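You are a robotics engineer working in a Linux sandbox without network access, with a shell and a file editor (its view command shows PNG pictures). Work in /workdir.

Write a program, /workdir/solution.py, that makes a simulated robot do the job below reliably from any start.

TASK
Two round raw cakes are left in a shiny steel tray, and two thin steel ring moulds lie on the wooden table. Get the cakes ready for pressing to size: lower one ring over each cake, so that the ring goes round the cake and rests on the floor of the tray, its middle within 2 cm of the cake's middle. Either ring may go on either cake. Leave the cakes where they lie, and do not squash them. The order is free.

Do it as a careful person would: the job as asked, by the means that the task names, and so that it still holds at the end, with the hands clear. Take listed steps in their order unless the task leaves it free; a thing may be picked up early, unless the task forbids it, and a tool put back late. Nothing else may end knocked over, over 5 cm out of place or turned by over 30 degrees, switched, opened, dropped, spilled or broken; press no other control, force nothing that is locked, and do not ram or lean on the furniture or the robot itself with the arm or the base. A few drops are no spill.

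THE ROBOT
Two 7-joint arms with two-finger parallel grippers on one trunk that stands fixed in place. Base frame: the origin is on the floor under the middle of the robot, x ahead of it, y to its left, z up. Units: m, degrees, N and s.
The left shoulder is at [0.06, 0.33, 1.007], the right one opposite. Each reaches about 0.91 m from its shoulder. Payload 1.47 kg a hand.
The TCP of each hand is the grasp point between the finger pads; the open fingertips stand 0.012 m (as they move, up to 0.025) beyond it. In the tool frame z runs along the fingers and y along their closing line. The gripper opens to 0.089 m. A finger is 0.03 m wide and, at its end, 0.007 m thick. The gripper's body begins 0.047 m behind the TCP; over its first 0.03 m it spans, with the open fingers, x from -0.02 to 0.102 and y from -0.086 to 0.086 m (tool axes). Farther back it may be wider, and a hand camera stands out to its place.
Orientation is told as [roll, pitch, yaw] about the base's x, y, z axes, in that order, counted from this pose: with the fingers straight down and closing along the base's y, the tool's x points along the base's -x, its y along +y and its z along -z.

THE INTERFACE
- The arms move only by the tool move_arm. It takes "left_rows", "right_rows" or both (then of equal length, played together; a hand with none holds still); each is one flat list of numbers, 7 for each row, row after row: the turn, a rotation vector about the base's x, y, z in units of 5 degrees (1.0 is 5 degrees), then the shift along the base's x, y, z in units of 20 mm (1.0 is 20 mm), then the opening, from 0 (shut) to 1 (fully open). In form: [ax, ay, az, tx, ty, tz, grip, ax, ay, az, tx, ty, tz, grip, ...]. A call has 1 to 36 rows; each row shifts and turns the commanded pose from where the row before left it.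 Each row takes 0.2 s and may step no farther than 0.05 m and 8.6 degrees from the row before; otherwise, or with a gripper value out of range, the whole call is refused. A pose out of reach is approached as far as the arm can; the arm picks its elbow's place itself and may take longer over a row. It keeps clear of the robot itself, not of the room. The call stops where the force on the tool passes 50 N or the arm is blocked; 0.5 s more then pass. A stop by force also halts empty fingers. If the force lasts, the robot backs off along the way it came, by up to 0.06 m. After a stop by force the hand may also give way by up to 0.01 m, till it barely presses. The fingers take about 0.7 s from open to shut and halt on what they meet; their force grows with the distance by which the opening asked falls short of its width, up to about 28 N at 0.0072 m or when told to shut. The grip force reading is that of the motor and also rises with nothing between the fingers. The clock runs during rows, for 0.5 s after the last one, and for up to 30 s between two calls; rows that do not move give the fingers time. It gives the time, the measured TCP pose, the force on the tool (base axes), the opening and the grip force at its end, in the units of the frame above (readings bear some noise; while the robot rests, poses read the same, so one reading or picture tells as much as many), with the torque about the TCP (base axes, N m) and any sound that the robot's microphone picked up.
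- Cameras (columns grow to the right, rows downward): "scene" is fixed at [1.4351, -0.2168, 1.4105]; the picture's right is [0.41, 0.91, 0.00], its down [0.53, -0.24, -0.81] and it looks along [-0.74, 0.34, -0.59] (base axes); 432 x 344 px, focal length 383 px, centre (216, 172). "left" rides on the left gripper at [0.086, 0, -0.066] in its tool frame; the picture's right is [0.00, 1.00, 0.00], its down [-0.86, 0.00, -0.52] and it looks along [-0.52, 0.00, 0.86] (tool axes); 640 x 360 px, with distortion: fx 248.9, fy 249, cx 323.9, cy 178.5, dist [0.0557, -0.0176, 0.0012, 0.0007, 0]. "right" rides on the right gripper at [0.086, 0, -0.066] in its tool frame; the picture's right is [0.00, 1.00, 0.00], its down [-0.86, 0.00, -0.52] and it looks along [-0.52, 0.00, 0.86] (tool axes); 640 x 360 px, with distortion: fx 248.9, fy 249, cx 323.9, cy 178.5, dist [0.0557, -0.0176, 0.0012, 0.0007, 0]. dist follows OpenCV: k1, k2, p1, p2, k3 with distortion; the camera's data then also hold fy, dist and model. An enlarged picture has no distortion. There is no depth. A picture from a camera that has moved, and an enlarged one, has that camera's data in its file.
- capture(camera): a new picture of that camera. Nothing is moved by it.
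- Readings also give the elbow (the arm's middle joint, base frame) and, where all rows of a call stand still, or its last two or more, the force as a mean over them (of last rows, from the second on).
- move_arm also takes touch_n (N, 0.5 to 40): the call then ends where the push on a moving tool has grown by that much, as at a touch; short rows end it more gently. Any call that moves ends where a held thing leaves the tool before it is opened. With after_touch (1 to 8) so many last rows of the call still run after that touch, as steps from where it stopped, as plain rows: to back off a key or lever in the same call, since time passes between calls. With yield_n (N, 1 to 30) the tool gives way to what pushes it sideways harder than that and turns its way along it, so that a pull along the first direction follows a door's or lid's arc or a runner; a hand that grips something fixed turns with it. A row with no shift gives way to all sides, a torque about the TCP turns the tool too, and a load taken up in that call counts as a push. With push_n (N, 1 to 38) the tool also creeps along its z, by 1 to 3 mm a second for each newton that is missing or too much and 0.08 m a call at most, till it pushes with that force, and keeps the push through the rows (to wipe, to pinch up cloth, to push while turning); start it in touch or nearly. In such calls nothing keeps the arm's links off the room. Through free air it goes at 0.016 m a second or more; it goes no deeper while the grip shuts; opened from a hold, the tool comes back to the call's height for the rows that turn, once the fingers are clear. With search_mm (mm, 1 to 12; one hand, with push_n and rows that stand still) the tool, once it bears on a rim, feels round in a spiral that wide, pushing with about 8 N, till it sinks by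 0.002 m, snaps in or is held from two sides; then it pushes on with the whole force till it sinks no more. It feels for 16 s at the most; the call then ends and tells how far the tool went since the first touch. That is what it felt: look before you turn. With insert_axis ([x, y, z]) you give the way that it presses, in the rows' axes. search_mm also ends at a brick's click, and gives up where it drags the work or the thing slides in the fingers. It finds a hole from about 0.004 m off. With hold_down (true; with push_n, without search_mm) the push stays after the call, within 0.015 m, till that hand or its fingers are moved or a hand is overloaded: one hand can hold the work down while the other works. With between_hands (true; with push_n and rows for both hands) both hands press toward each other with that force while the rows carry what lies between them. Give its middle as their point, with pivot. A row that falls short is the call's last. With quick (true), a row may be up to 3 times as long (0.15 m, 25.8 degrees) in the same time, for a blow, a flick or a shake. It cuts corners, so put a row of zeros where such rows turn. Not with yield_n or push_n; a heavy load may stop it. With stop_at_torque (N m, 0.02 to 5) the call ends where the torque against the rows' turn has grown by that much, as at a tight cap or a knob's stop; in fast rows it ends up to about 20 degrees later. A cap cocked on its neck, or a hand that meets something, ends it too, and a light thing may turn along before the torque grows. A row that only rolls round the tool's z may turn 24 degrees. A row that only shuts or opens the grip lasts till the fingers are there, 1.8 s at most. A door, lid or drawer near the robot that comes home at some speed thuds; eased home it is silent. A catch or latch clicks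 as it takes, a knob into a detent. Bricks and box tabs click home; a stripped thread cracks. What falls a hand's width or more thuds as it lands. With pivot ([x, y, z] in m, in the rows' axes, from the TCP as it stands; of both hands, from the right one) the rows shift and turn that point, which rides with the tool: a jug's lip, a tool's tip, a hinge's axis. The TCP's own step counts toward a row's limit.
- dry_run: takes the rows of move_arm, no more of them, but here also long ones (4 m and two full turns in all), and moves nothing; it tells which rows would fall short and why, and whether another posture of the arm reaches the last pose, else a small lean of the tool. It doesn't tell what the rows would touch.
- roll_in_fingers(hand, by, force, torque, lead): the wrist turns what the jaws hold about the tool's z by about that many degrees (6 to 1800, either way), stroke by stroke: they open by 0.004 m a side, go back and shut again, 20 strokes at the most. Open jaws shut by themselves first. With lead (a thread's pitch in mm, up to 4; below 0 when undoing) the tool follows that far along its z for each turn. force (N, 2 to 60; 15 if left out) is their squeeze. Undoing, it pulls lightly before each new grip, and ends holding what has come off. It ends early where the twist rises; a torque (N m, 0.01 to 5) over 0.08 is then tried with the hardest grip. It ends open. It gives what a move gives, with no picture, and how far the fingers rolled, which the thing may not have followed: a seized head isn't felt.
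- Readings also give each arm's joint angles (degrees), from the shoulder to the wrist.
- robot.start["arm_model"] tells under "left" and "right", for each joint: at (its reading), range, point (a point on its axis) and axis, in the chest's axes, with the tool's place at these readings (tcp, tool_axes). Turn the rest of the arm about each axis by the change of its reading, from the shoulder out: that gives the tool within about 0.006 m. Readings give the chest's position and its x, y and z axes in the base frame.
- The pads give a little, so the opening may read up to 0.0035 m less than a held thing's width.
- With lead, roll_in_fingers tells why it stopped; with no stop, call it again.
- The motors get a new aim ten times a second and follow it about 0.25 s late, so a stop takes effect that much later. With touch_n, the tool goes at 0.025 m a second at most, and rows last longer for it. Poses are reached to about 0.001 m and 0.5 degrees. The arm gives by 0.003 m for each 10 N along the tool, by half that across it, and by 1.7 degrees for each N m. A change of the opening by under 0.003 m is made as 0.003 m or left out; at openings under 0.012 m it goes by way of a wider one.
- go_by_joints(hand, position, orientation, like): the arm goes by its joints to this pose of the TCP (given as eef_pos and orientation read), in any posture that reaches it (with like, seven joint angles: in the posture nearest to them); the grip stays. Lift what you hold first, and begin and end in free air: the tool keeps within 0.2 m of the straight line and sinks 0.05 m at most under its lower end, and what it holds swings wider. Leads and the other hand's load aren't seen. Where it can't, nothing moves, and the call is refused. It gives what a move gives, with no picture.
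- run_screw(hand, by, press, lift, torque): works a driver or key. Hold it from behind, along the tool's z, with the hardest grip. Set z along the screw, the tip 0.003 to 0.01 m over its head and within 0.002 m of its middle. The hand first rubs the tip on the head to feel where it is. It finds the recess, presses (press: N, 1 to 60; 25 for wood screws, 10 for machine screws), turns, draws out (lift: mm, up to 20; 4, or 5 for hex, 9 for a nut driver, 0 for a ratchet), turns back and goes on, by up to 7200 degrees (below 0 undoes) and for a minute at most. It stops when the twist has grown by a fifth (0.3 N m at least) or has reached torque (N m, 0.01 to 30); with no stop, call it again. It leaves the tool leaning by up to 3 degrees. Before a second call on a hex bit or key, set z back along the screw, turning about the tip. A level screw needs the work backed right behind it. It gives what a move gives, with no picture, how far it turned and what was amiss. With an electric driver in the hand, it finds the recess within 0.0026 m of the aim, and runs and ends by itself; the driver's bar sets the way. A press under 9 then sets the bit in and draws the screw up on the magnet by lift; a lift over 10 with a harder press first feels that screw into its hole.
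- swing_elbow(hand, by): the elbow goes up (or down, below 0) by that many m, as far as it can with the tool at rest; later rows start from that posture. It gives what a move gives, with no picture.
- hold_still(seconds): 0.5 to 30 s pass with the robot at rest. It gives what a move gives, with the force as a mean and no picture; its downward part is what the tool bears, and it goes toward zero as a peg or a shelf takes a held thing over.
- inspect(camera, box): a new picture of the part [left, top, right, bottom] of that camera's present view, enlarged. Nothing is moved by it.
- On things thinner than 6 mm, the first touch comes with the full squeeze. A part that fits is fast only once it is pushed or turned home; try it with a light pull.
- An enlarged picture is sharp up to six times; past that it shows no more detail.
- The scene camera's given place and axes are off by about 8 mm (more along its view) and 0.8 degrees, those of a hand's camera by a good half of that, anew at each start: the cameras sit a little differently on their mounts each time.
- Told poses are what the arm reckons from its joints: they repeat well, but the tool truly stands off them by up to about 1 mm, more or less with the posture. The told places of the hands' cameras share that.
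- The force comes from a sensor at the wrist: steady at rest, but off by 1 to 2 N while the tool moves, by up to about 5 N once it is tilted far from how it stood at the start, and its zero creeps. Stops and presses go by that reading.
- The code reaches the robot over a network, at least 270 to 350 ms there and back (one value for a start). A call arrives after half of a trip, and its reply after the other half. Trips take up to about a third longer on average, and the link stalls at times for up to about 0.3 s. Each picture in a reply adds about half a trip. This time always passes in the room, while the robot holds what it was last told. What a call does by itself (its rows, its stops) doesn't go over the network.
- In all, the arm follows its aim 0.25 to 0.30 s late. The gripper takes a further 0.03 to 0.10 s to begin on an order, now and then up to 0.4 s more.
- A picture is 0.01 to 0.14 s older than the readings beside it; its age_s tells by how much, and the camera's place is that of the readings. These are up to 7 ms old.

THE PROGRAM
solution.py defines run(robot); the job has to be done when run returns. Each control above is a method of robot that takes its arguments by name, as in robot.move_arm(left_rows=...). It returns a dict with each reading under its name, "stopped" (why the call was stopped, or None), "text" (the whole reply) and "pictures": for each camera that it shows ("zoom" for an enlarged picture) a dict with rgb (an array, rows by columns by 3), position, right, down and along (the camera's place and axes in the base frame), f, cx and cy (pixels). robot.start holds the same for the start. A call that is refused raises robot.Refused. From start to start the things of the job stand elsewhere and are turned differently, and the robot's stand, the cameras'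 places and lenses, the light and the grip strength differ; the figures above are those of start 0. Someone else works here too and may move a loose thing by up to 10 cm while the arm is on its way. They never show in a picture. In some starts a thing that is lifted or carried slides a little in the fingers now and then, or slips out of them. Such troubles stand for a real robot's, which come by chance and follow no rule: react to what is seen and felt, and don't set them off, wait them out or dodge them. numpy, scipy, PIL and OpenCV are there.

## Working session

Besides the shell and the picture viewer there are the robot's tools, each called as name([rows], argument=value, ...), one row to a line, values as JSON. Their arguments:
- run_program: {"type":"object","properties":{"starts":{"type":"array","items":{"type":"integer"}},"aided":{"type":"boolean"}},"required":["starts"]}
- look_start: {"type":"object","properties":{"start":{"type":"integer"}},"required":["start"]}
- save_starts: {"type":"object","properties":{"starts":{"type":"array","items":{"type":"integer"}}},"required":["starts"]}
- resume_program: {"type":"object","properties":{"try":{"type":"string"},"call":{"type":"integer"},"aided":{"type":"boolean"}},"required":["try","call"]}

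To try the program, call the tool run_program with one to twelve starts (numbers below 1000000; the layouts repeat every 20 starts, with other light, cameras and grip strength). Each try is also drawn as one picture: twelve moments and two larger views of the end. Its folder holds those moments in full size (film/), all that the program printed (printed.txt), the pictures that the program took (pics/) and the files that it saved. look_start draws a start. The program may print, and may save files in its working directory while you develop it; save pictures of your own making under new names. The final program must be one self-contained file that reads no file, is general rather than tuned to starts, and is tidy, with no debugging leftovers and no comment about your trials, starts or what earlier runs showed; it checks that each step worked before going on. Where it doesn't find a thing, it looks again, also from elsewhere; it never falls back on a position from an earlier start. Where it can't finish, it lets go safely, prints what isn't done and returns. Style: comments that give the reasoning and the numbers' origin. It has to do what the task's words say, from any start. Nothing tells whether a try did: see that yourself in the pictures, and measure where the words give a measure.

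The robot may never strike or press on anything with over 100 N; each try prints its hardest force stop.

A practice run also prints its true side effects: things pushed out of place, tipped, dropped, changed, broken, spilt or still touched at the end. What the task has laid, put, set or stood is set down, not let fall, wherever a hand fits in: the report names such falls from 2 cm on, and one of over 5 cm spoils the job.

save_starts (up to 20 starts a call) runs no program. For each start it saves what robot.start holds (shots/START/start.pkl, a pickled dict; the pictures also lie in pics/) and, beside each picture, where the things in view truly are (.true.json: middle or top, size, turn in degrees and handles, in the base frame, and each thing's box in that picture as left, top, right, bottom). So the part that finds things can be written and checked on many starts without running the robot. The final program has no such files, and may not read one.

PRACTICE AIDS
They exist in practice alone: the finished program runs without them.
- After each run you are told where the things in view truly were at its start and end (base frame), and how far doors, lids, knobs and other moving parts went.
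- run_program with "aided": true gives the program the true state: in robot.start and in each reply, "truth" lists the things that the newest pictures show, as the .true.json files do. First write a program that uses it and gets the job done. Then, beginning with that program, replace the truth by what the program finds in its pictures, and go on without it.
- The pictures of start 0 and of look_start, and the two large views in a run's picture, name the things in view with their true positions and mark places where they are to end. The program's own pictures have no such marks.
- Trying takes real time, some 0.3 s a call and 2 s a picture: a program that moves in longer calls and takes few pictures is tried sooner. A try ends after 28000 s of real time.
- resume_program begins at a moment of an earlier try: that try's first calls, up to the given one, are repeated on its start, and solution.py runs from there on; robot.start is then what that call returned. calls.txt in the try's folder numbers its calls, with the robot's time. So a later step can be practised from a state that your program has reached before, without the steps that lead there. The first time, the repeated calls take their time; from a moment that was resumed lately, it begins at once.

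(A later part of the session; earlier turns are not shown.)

```bash
cd /workdir/runs/002_start0; ls . pics; grep -v '^\[{' printed.txt | cut -c1-260 | head -120; cat pics/*right.json | head -c 600
```

```text
.:
calls.txt
film
film.png
pics
printed.txt
solution.py

pics:
000_left.json
000_left.png
000_right.json
000_right.png
000_scene.json
000_scene.png
002_right.json
002_right.png
004_scene.json
004_scene.png
006_right.json
006_right.png
008_right.json
008_right.png
011_right.json
011_right.png
014_right.json
014_right.png
015_scene.json
015_scene.png
017_right.json
017_right.png
019_right.json
019_right.png
022_right.json
022_right.png
024_right.json
024_right.png
028_right.json
028_right.png
031_right.json
031_right.png
033_right.json
033_right.png
036_right.json
036_right.png
039_right.json
039_right.png
040_scene.json
040_scene.png
042_right.json
042_right.png
044_right.json
044_right.png
047_right.json
047_right.png
049_right.json
049_right.png
053_right.json
053_right.png
t 4.6 goal [ 0.55 -0.08  1.03] at [0.5505, -0.0807, 1.0302] [-0.1, 30.9, -145.1] F [-0.3, -0.1, -0.1] w 0.0888 0.0 q [-56.5, -25.6, 74.3, 121.7, 48.6, 42.6, -42.2] stop None []
t: 4.6
left_eef_pos: [0.4111, 0.2135, 1.0665]
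left_orientation: [0.0, 0.0, 0.1]
left_wrist_force: [0.2, -0.2, 0.1]
left_wrist_torque: [0.03, 0.04, 0.0]
left_width: 0.0888
left_gripper_force: 0.0
left_joint angles: [57.9, -25.8, -31.5, 121.3, -13.3, 81.3, -148.8]
left_elbow: [0.0371, 0.418, 1.2897]
right_eef_pos: [0.5505, -0.0807, 1.0302]
right_orientation: [-0.1, 30.9, -145.1]
right_wrist_force: [-0.3, -0.1, -0.1]
right_wrist_torque: [-0.01, -0.01, -0.01]
right_width: 0.0888
right_gripper_force: 0.0
right_joint angles: [-56.5, -25.6, 74.3, 121.7, 48.6, 42.6, -42.2]
right_elbow: [0.0389, -0.207, 1.277]
right joints allow a turn about the tool's z of: [230.0, -150.0]
chest position: [-0.0, -0.0, 1.007]
chest axes: [[1.0, 0.0, 0.0], [0.0, 1.0, 0.0], [0.0, 0.0, 1.0]]
t 7.7 goal [ 0.501 -0.021  0.86 ] at [0.5013, -0.0214, 0.8593] [0.0, 30.9, -145.1] F [0.0, 0.3, 0.1] w 0.0888 0.1 q [-77.2, -26.2, 116.4, 131.0, 75.0, 17.1, -56.3] stop None []
t 9.5 goal [ 0.501 -0.021  0.81 ] at [0.5016, -0.0203, 0.8117] [-0.1, 30.9, -145.1] F [0.0, 0.3, 0.2] w 0.0888 0.0 q [-85.7, -32.6, 126.1, 128.0, 92.0, 17.0, -69.9] stop None []
t 13.2 goal [ 0.501 -0.021  0.775] at [0.4998, -0.0213, 0.7784] [0.1, 31.5, -145.0] F [0.2, -0.4, 0.7] w 0.0888 0.0 q [-87.7, -38.5, 128.5, 126.3, 104.8, 19.0, -79.5] stop stopped in row 10 (right hand): the force on the tool changed by as much as was asked; t
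t: 13.2
left_eef_pos: [0.4111, 0.2134, 1.0665]
left_orientation: [0.0, 0.0, 0.1]
left_wrist_force: [0.1, 0.0, -0.1]
left_wrist_torque: [0.0, 0.03, 0.0]
left_width: 0.0888
left_gripper_force: 0.0
left_joint angles: [57.9, -25.8, -31.5, 121.3, -13.3, 81.3, -148.8]
left_elbow: [0.0371, 0.418, 1.2897]
right_eef_pos: [0.4998, -0.0213, 0.7784]
right_orientation: [0.1, 31.5, -145.0]
right_wrist_force: [0.2, -0.4, 0.7]
right_wrist_torque: [-0.01, 0.06, 0.01]
right_width: 0.0888
right_gripper_force: 0.0
right_joint angles: [-87.7, -38.5, 128.5, 126.3, 104.8, 19.0, -79.5]
right_elbow: [0.093, -0.1201, 1.2161]
right joints allow a turn about the tool's z of: [280.0, -110.0]
chest position: [-0.0, -0.0, 1.007]
chest axes: [[1.0, 0.0, 0.0], [0.0, 1.0, 0.0], [0.0, 0.0, 1.0]]
stopped in row 10 (right hand): the force on the tool changed by as much as was asked; the commanded pose now lies on the row's line, as far along as the tool got
t 14.8 goal [ 0.501  -0.021   0.7859] at [0.501, -0.0215, 0.7849] [-0.1, 30.7, -145.0] F [-0.4, 0.1, 0.3] w 0.0888 0.2 q [-87.5, -37.3, 128.0, 126.5, 100.4, 18.9, -75.9] stop None []
t 16.9 goal None at [0.501, -0.0214, 0.7852] [-0.1, 30.8, -145.0] F [0.1, 0.1, 0.0] w 0.0672 27.7 q [-87.5, -37.3, 127.9, 126.5, 100.5, 19.0, -76.1] stop None []
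t: 16.9
left_eef_pos: [0.4111, 0.2134, 1.0665]
left_orientation: [0.0, 0.0, 0.1]
left_wrist_force: [0.1, 0.0, -0.1]
left_mean force: [0.13, 0.02, 0.0]
left_wrist_torque: [0.0, 0.02, 0.01]
left_width: 0.0888
left_gripper_force: 0.0
left_joint angles: [57.9, -25.8, -31.5, 121.3, -13.3, 81.3, -148.8]
left_elbow: [0.0371, 0.418, 1.2897]
right_eef_pos: [0.501, -0.0214, 0.7852]
right_orientation: [-0.1, 30.8, -145.0]
right_wrist_force: [0.1, 0.1, 0.0]
right_mean force: [-0.04, -0.01, 0.08]
right_wrist_torque: [-0.01, 0.03, 0.0]
right_width: 0.0672
right_gripper_force: 27.7
right_joint angles: [-87.5, -37.3, 127.9, 126.5, 100.5, 19.0, -76.1]
right_elbow: [0.0919, -0.1251, 1.2211]
right joints allow a turn about the tool's z of: [260.0, -100.0]
chest position: [-0.0, -0.0, 1.007]
chest axes: [[1.0, 0.0, 0.0], [0.0, 1.0, 0.0], [0.0, 0.0, 1.0]]
t 19.4 goal [ 0.501  -0.021   0.8534] at [0.5009, -0.0215, 0.854] [-0.2, 30.8, -145.0] F [0.1, -0.1, -0.4] w 0.0672 28.1 q [-78.3, -26.8, 117.6, 130.8, 76.9, 17.2, -58.0] stop None []
t 22.3 goal [0.671  0.159  0.8534] at [0.671, 0.1598, 0.8531] [0.3, 31.1, -144.7] F [0.0, -0.3, 0.0] w 0.0672 27.7 q [-109.5, -66.5, 124.7, 67.1, 66.3, 41.8, -25.6] stop None []
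t 24.1 goal [0.671  0.159  0.8264] at [0.6712, 0.1593, 0.827] [0.2, 31.3, -144.9] F [0.0, 0.1, -0.4] w 0.0672 27.3 q [-109.9, -68.5, 126.2, 67.2, 68.1, 39.4, -26.7] stop None []
t 28.7 goal [0.671  0.159  0.7784] at [0.6718, 0.1594, 0.7888] [-0.2, 30.9, -145.1] F [-0.3, 0.5, 0.1] w 0.0672 27.5 q [-111.4, -72.1, 128.3, 65.5, 70.4, 37.2, -27.9] stop stopped in row 16 (right hand): the force on the tool changed by as much as was asked; t
t: 28.7
left_eef_pos: [0.4111, 0.2134, 1.0665]
left_orientation: [0.0, 0.0, 0.1]
left_wrist_force: [0.0, 0.2, -0.2]
left_wrist_torque: [-0.03, 0.0, 0.01]
left_width: 0.0888
left_gripper_force: 0.1
left_joint angles: [57.9, -25.8, -31.5, 121.3, -13.3, 81.3, -148.8]
left_elbow: [0.037, 0.418, 1.29]
right_eef_pos: [0.6718, 0.1594, 0.7888]
right_orientation: [-0.2, 30.9, -145.1]
right_wrist_force: [-0.3, 0.5, 0.1]
right_wrist_torque: [-0.03, -0.03, -0.03]
right_width: 0.0672
right_gripper_force: 27.5
right_joint angles: [-111.4, -72.1, 128.3, 65.5, 70.4, 37.2, -27.9]
right_elbow: [0.2039, -0.0761, 1.066]
right joints allow a turn about the tool's z of: [200.0, -180.0]
chest position: [-0.0, -0.0, 1.007]
chest axes: [[1.0, 0.0, 0.0], [0.0, 1.0, 0.0], [0.0, 0.0, 1.0]]
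stopped in row 16 (right hand): the force on the tool changed by as much as was asked; the commanded pose now lies on the row's line, as far along as the tool got
t 30.5 goal None at [0.672, 0.1593, 0.7888] [-0.2, 30.9, -145.1] F [-0.2, 0.3, 0.1] w 0.0888 0.0 q [-111.4, -72.1, 128.3, 65.5, 70.4, 37.2, -27.8] stop None []
t 31.8 goal [0.671  0.159  0.8684] at [0.6696, 0.159, 0.8681] [-0.3, 30.8, -145.1] F [0.3, 0.0, -0.2] w 0.0888 0.0 q [-109.0, -65.5, 123.2, 67.2, 66.3, 43.8, -25.2] stop None []
t 35.8 goal [ 0.594 -0.123  0.86 ] at [0.5957, -0.1231, 0.8601] [0.0, 31.1, -145.4] F [-0.1, 0.1, 0.1] w 0.0888 0.1 q [-99.2, -32.2, 117.3, 122.6, 80.7, 30.7, -73.6] stop None []
t 37.8 goal [ 0.594 -0.123  0.81 ] at [0.5938, -0.1225, 0.8102] [0.0, 31.2, -144.8] F [0.1, 0.4, -0.1] w 0.0888 0.0 q [-105.4, -37.3, 125.1, 121.5, 92.1, 29.7, -83.3] stop None []
t 41.2 goal [ 0.594 -0.123  0.775] at [0.594, -0.1235, 0.7783] [0.2, 30.8, -144.7] F [-0.2, 0.0, 0.8] w 0.0888 0.0 q [-107.7, -42.1, 127.7, 120.0, 98.4, 30.7, -87.4] stop stopped in row 9 (right hand): the force on the tool changed by as much as was asked; the
t: 41.2
left_eef_pos: [0.4111, 0.2134, 1.0665]
left_orientation: [0.0, 0.0, 0.1]
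left_wrist_force: [0.1, 0.0, -0.1]
left_wrist_torque: [-0.01, 0.02, 0.0]
left_width: 0.0888
left_gripper_force: 0.2
left_joint angles: [57.9, -25.8, -31.5, 121.3, -13.3, 81.3, -148.8]
left_elbow: [0.037, 0.418, 1.29]
right_eef_pos: [0.594, -0.1235, 0.7783]
right_orientation: [0.2, 30.8, -144.7]
right_wrist_force: [-0.2, 0.0, 0.8]
right_wrist_torque: [-0.04, 0.03, -0.02]
right_width: 0.0888
right_gripper_force: 0.0
right_joint angles: [-107.7, -42.1, 127.7, 120.0, 98.4, 30.7, -87.4]
right_elbow: [0.1669, -0.133, 1.2031]
right joints allow a turn about the tool's z of: [260.0, -90.0]
chest position: [-0.0, -0.0, 1.007]
chest axes: [[1.0, 0.0, 0.0], [0.0, 1.0, 0.0], [0.0, 0.0, 1.0]]
stopped in row 9 (right hand): the force on the tool changed by as much as was asked; the commanded pose now lies on the row's line, as far along as the tool got
{"position": [0.5174, -0.2602, 1.0607], "right": [-0.0013, 1.0, -0.0], "down": [0.856, 0.0011, 0.517], "along": [0.517, 0.0006, -0.856], "f": 248.9, "cx": 323.9, "cy": 178.5, "fy": 249.0, "dist": [0.0557, -0.0176, 0.0012, 0.0007, 0], "model": "radial", "age_s": 0.039}{"position": [0.5832, -0.0569, 1.1312], "right": [0.5732, -0.8194, -0.0008], "down": [-0.8194, -0.5732, 0.0061], "along": [-0.0055, -0.0029, -1.0], "f": 248.9, "cx": 323.9, "cy": 178.5, "fy": 249.0, "dist": [0.0557, -0.0176, 0.0012, 0.0007, 0], "model": "radial", "age_s": 0.034}{"position": [0.5342, 0.0024, 0.9617], "right": [0.57
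```

View /workdir/runs/002_start0/film.png

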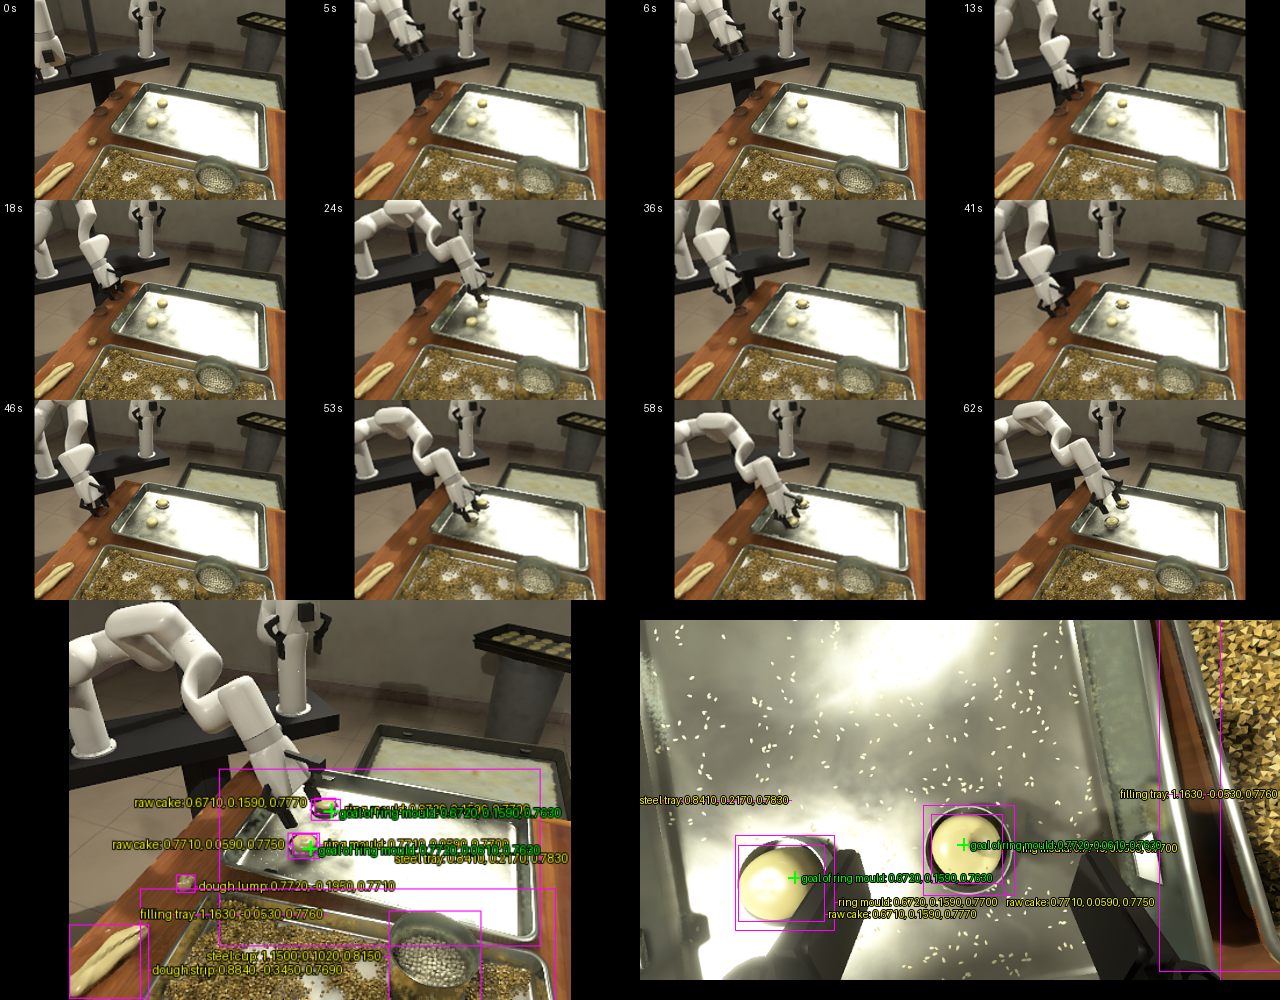

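```bash
cd /workdir; cat > dev/sheet.py <<'E'
import sys,glob,cv2,numpy as np,os
out=sys.argv[1]; cols=int(sys.argv[2]); sc=float(sys.argv[3]); fs=sys.argv[4:]
ims=[]
for f in fs:
    im=cv2.imread(f); im=cv2.resize(im,(int(640*sc),int(360*sc)),interpolation=cv2.INTER_AREA)
    cv2.putText(im,f.split('/')[-3][-12:]+' '+os.path.basename(f)[:-4],(3,14),0,0.45,(255,0,255),1); ims.append(im)
while len(ims)%cols: ims.append(ims[0]*0)
cv2.imwrite(out,np.vstack([np.hstack(ims[i:i+cols]) for i in range(0,len(ims),cols)]))
E
python3 dev/sheet.py dev/a.png 3 1 $(ls runs/002_start0/pics/*right.png | sed -n 2,13p); cat runs/002_start0/calls.txt | head -12 | cut -c1-200
```

```text
1 4.6 s move_arm
2 5.0 s capture
3 5.5 s capture
4 7.7 s move_arm
5 8.0 s capture
6 9.5 s move_arm
7 9.9 s capture
8 13.2 s move_arm
9 13.5 s capture
10 14.8 s move_arm
11 16.9 s move_arm
12 17.3 s capture
```

View /workdir/dev/a.png

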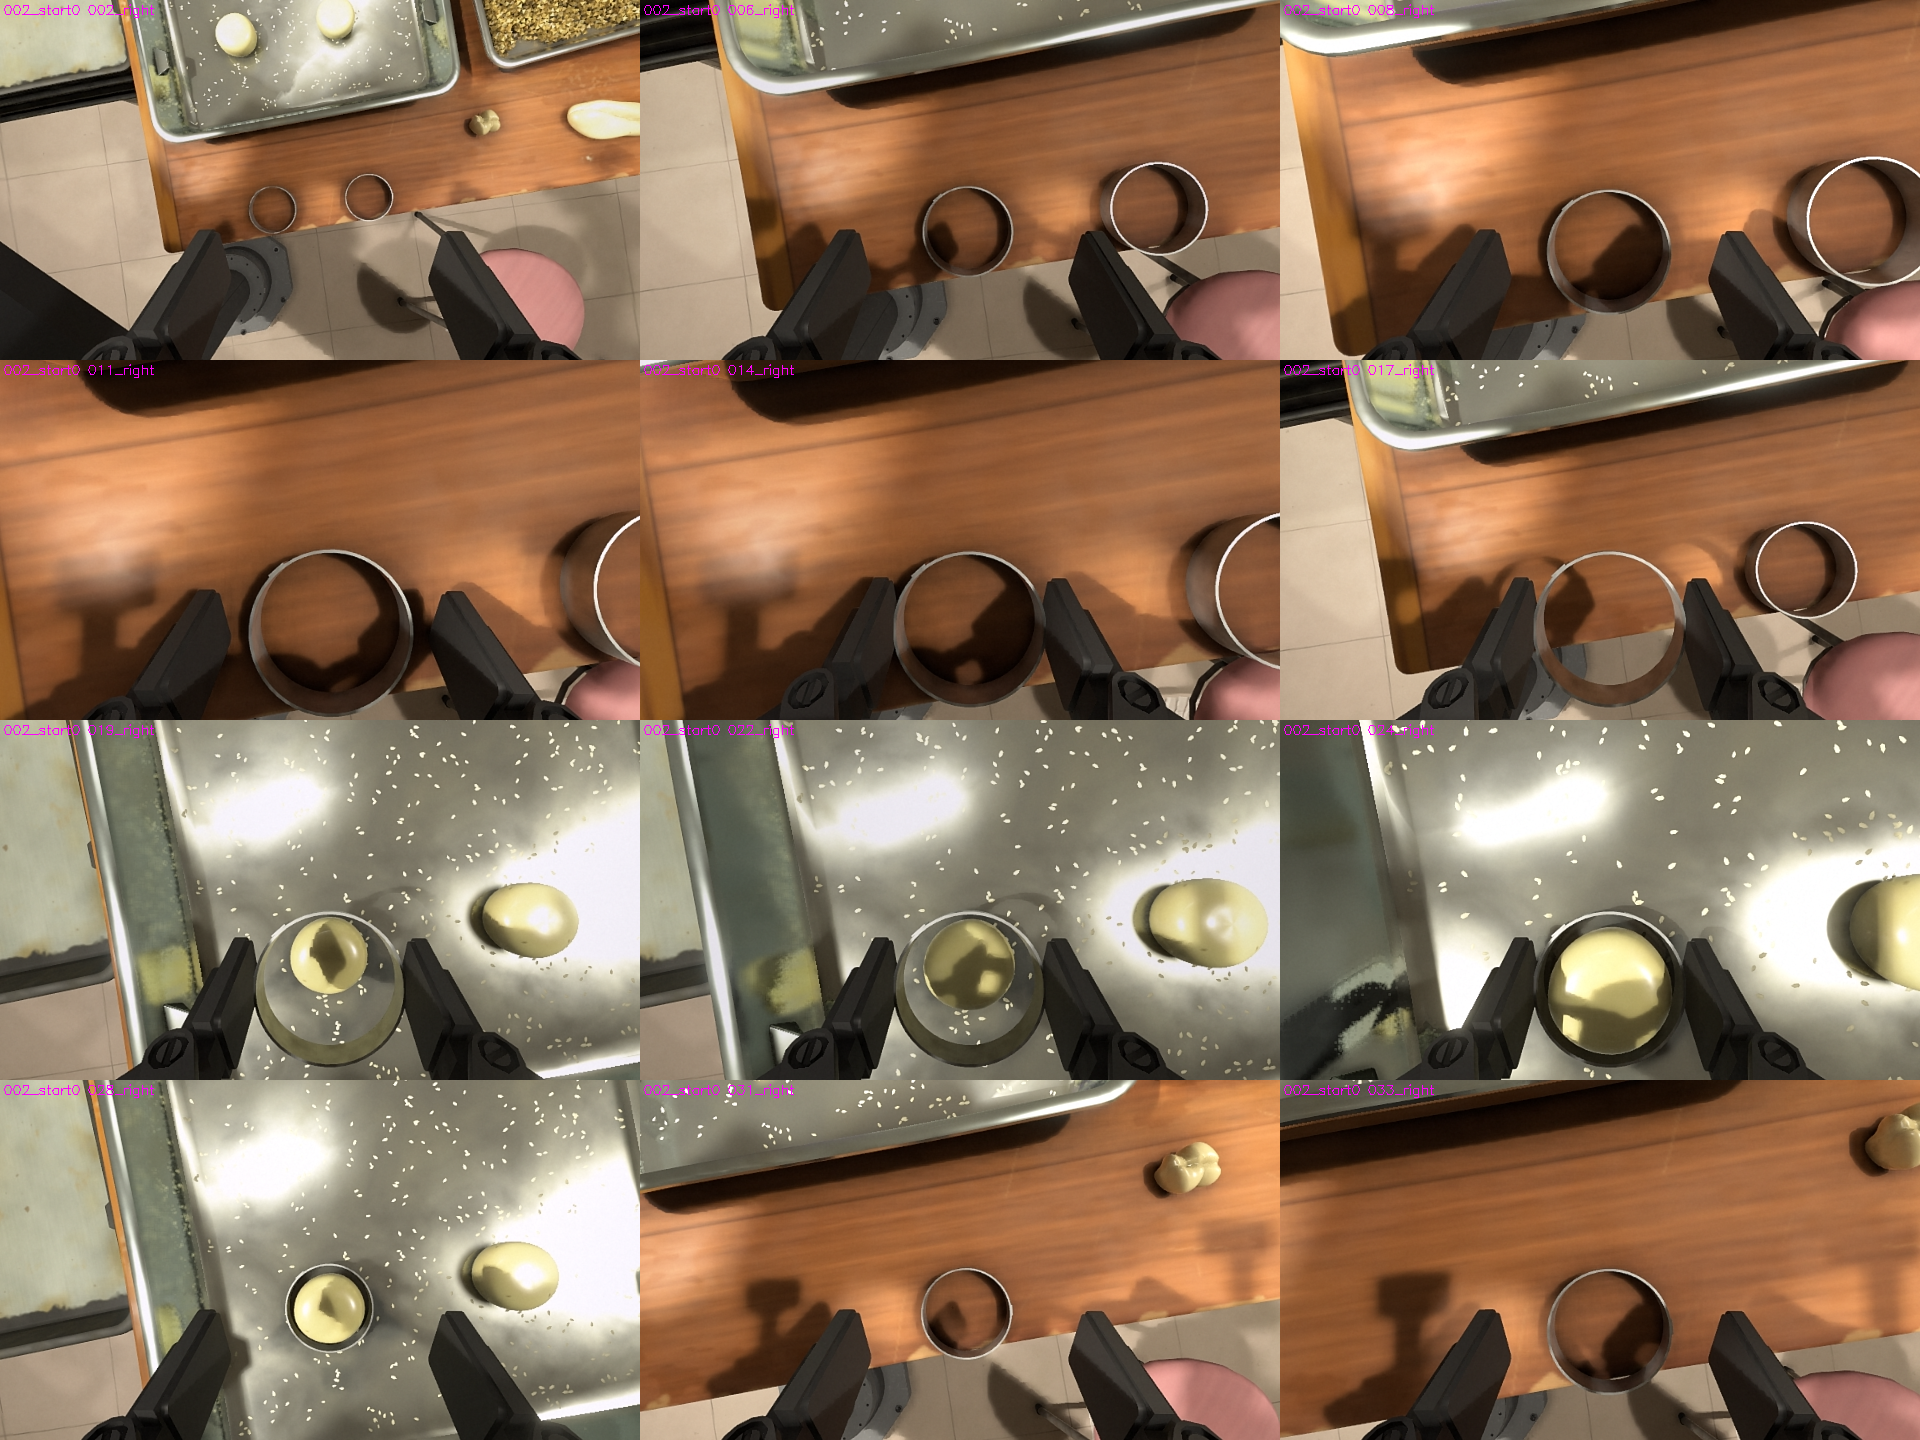

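```bash
cd /workdir; cat > solution.py <<'E'
import numpy as np, json, pickle
from scipy.spatial.transform import Rotation as Ro
R0=np.diag([-1.,1,-1])
SH={'left':np.array([0.06,0.33]),'right':np.array([0.06,-0.33])}
def hv(head): return np.array([np.cos(np.radians(head)),np.sin(np.radians(head)),0])
def axes(head,tilt=31):
    h=hv(head);u=np.array([0,0,1.]);t=np.radians(tilt)
    z=np.sin(t)*h-np.cos(t)*u;x=np.cos(t)*h+np.sin(t)*u
    return np.column_stack([x,np.cross(z,x),z])
LOG=[]
class Arm:
    def __init__(s,robot,hand):
        s.r=robot;s.h=hand;s.last=robot.start;s.grip=1.0
    def pos(s): return np.array(s.last[s.h+'_eef_pos'])
    def rot(s): return Ro.from_euler('xyz',s.last[s.h+'_orientation'],degrees=True).as_matrix()@R0
    def move(s,p=None,R=None,grip=None,step=0.04,hold=0,**kw):
        d=np.zeros(3) if p is None else np.array(p)-s.pos()
        w=np.zeros(3) if R is None else Ro.from_matrix(R@s.rot().T).as_rotvec(degrees=True)
        if grip is not None: s.grip=grip
        n=int(max(1,np.ceil(np.linalg.norm(d)/step),np.ceil(np.linalg.norm(w)/8)))
        rows=[*(w/n/5),*(d/n/0.02),s.grip]*n+[0,0,0,0,0,0,s.grip]*hold
        s.last=s.r.move_arm(**{s.h+'_rows':[float(v) for v in rows]},**kw)
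        l=s.last
        e=0 if p is None else np.linalg.norm(np.array(p)-s.pos())
        er=0 if R is None else np.degrees(Ro.from_matrix(R@s.rot().T).magnitude())
        extra=[x for x in l['text'].split('\n') if not x.startswith(('left','right','chest','t:'))]
        print('t',l['t'],'at',l[s.h+'_eef_pos'],'err %.4f %.1f'%(e,er),'F',l[s.h+'_wrist_force'],'w',l[s.h+'_width'],l[s.h+'_gripper_force'],'q',np.round(l[s.h+'_joint angles']).astype(int),[x[:110] for x in extra])
        return l
    def look(s,tag,box=None):
        c=s.r.capture(camera=s.h) if box is None else s.r.inspect(camera=s.h,box=box)
        pic=list(c['pictures'].values())[0]
        s.last=c if s.h+'_eef_pos' in c else s.last
        LOG.append(dict(tag=tag,pic=dict(pic),truth=c['truth'],pos=s.pos(),rot=s.rot(),w=s.last[s.h+'_width']))
        return c['truth']
def near(tr,name,p):
    c=[np.array(t['centre']) for t in tr if t['name']==name]
    return min(c,key=lambda x:np.linalg.norm(x[:2]-p[:2])) if c else p
def run(robot):
  try: run2(robot)
  finally: pickle.dump(LOG,open('log.pkl','wb'))
def run2(robot):
    tr=robot.start['truth']
    l=Arm(robot,'left'); l.move([0.33,0.42,1.12])
    a=Arm(robot,'right'); a.last=l.last
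    a.move([0.58,-0.06,1.10],axes(35))
    tr=a.look('survey')+tr
    def uniq(name):
        out=[]
        for t in tr:
            if t['name']==name and not any(np.linalg.norm(np.array(t['centre'])-o)<0.02 for o in out): out.append(np.array(t['centre']))
        return out[:2]
    rings,cakes=uniq('ring mould'),uniq('raw cake')
    first=True
    for ring,cake in zip(rings,cakes):
        ch=np.degrees(np.arctan2(cake[1]+0.33,cake[0]-0.06))
        a.move([*(cake-0.03*hv(ch))[:2],0.88],axes(ch)); cake=near(a.look('cake'),'raw cake',cake)
        for hd in ([16,76,46] if first else [46]):
            a.move([ring[0],ring[1],0.86],axes(hd)); ring=near(a.look('hover'),'ring mould',ring)
        if first: a.look('hoverzoom',[240,150,410,320])
        R=axes(46)
        a.move([ring[0],ring[1],0.81],R); ring=near(a.look('low'),'ring mould',ring)
        a.move([ring[0],ring[1],0.772],R,step=0.004,touch_n=4)
        z=a.pos()[2]
        a.move([ring[0],ring[1],z+0.0075],R)
        a.move(grip=0.0); a.look('gripped')
        a.move([ring[0],ring[1],z+0.066],R,step=0.02); a.look('lifted')
        R=axes(ch)
        a.move([*(cake+0.012*hv(ch))[:2],z+0.066],R,step=0.03); tr2=a.look('over'); cake=near(tr2,'raw cake',cake)
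        if first: a.look('overzoom',[230,170,420,360])
        held=[t for t in tr2 if t['name']=='ring mould']
        print('HELD',a.pos(),[(t['centre'],t['tilt']) for t in held])
        a.move([cake[0],cake[1],z+0.048],R); a.look('near')
        a.move([cake[0],cake[1],z],R,step=0.003,touch_n=4)
        a.look('down')
        a.move(grip=1.0)
        a.move([cake[0],cake[1],z+0.09],R); a.look('done')
        first=False
E
```

```text
(no output)
```

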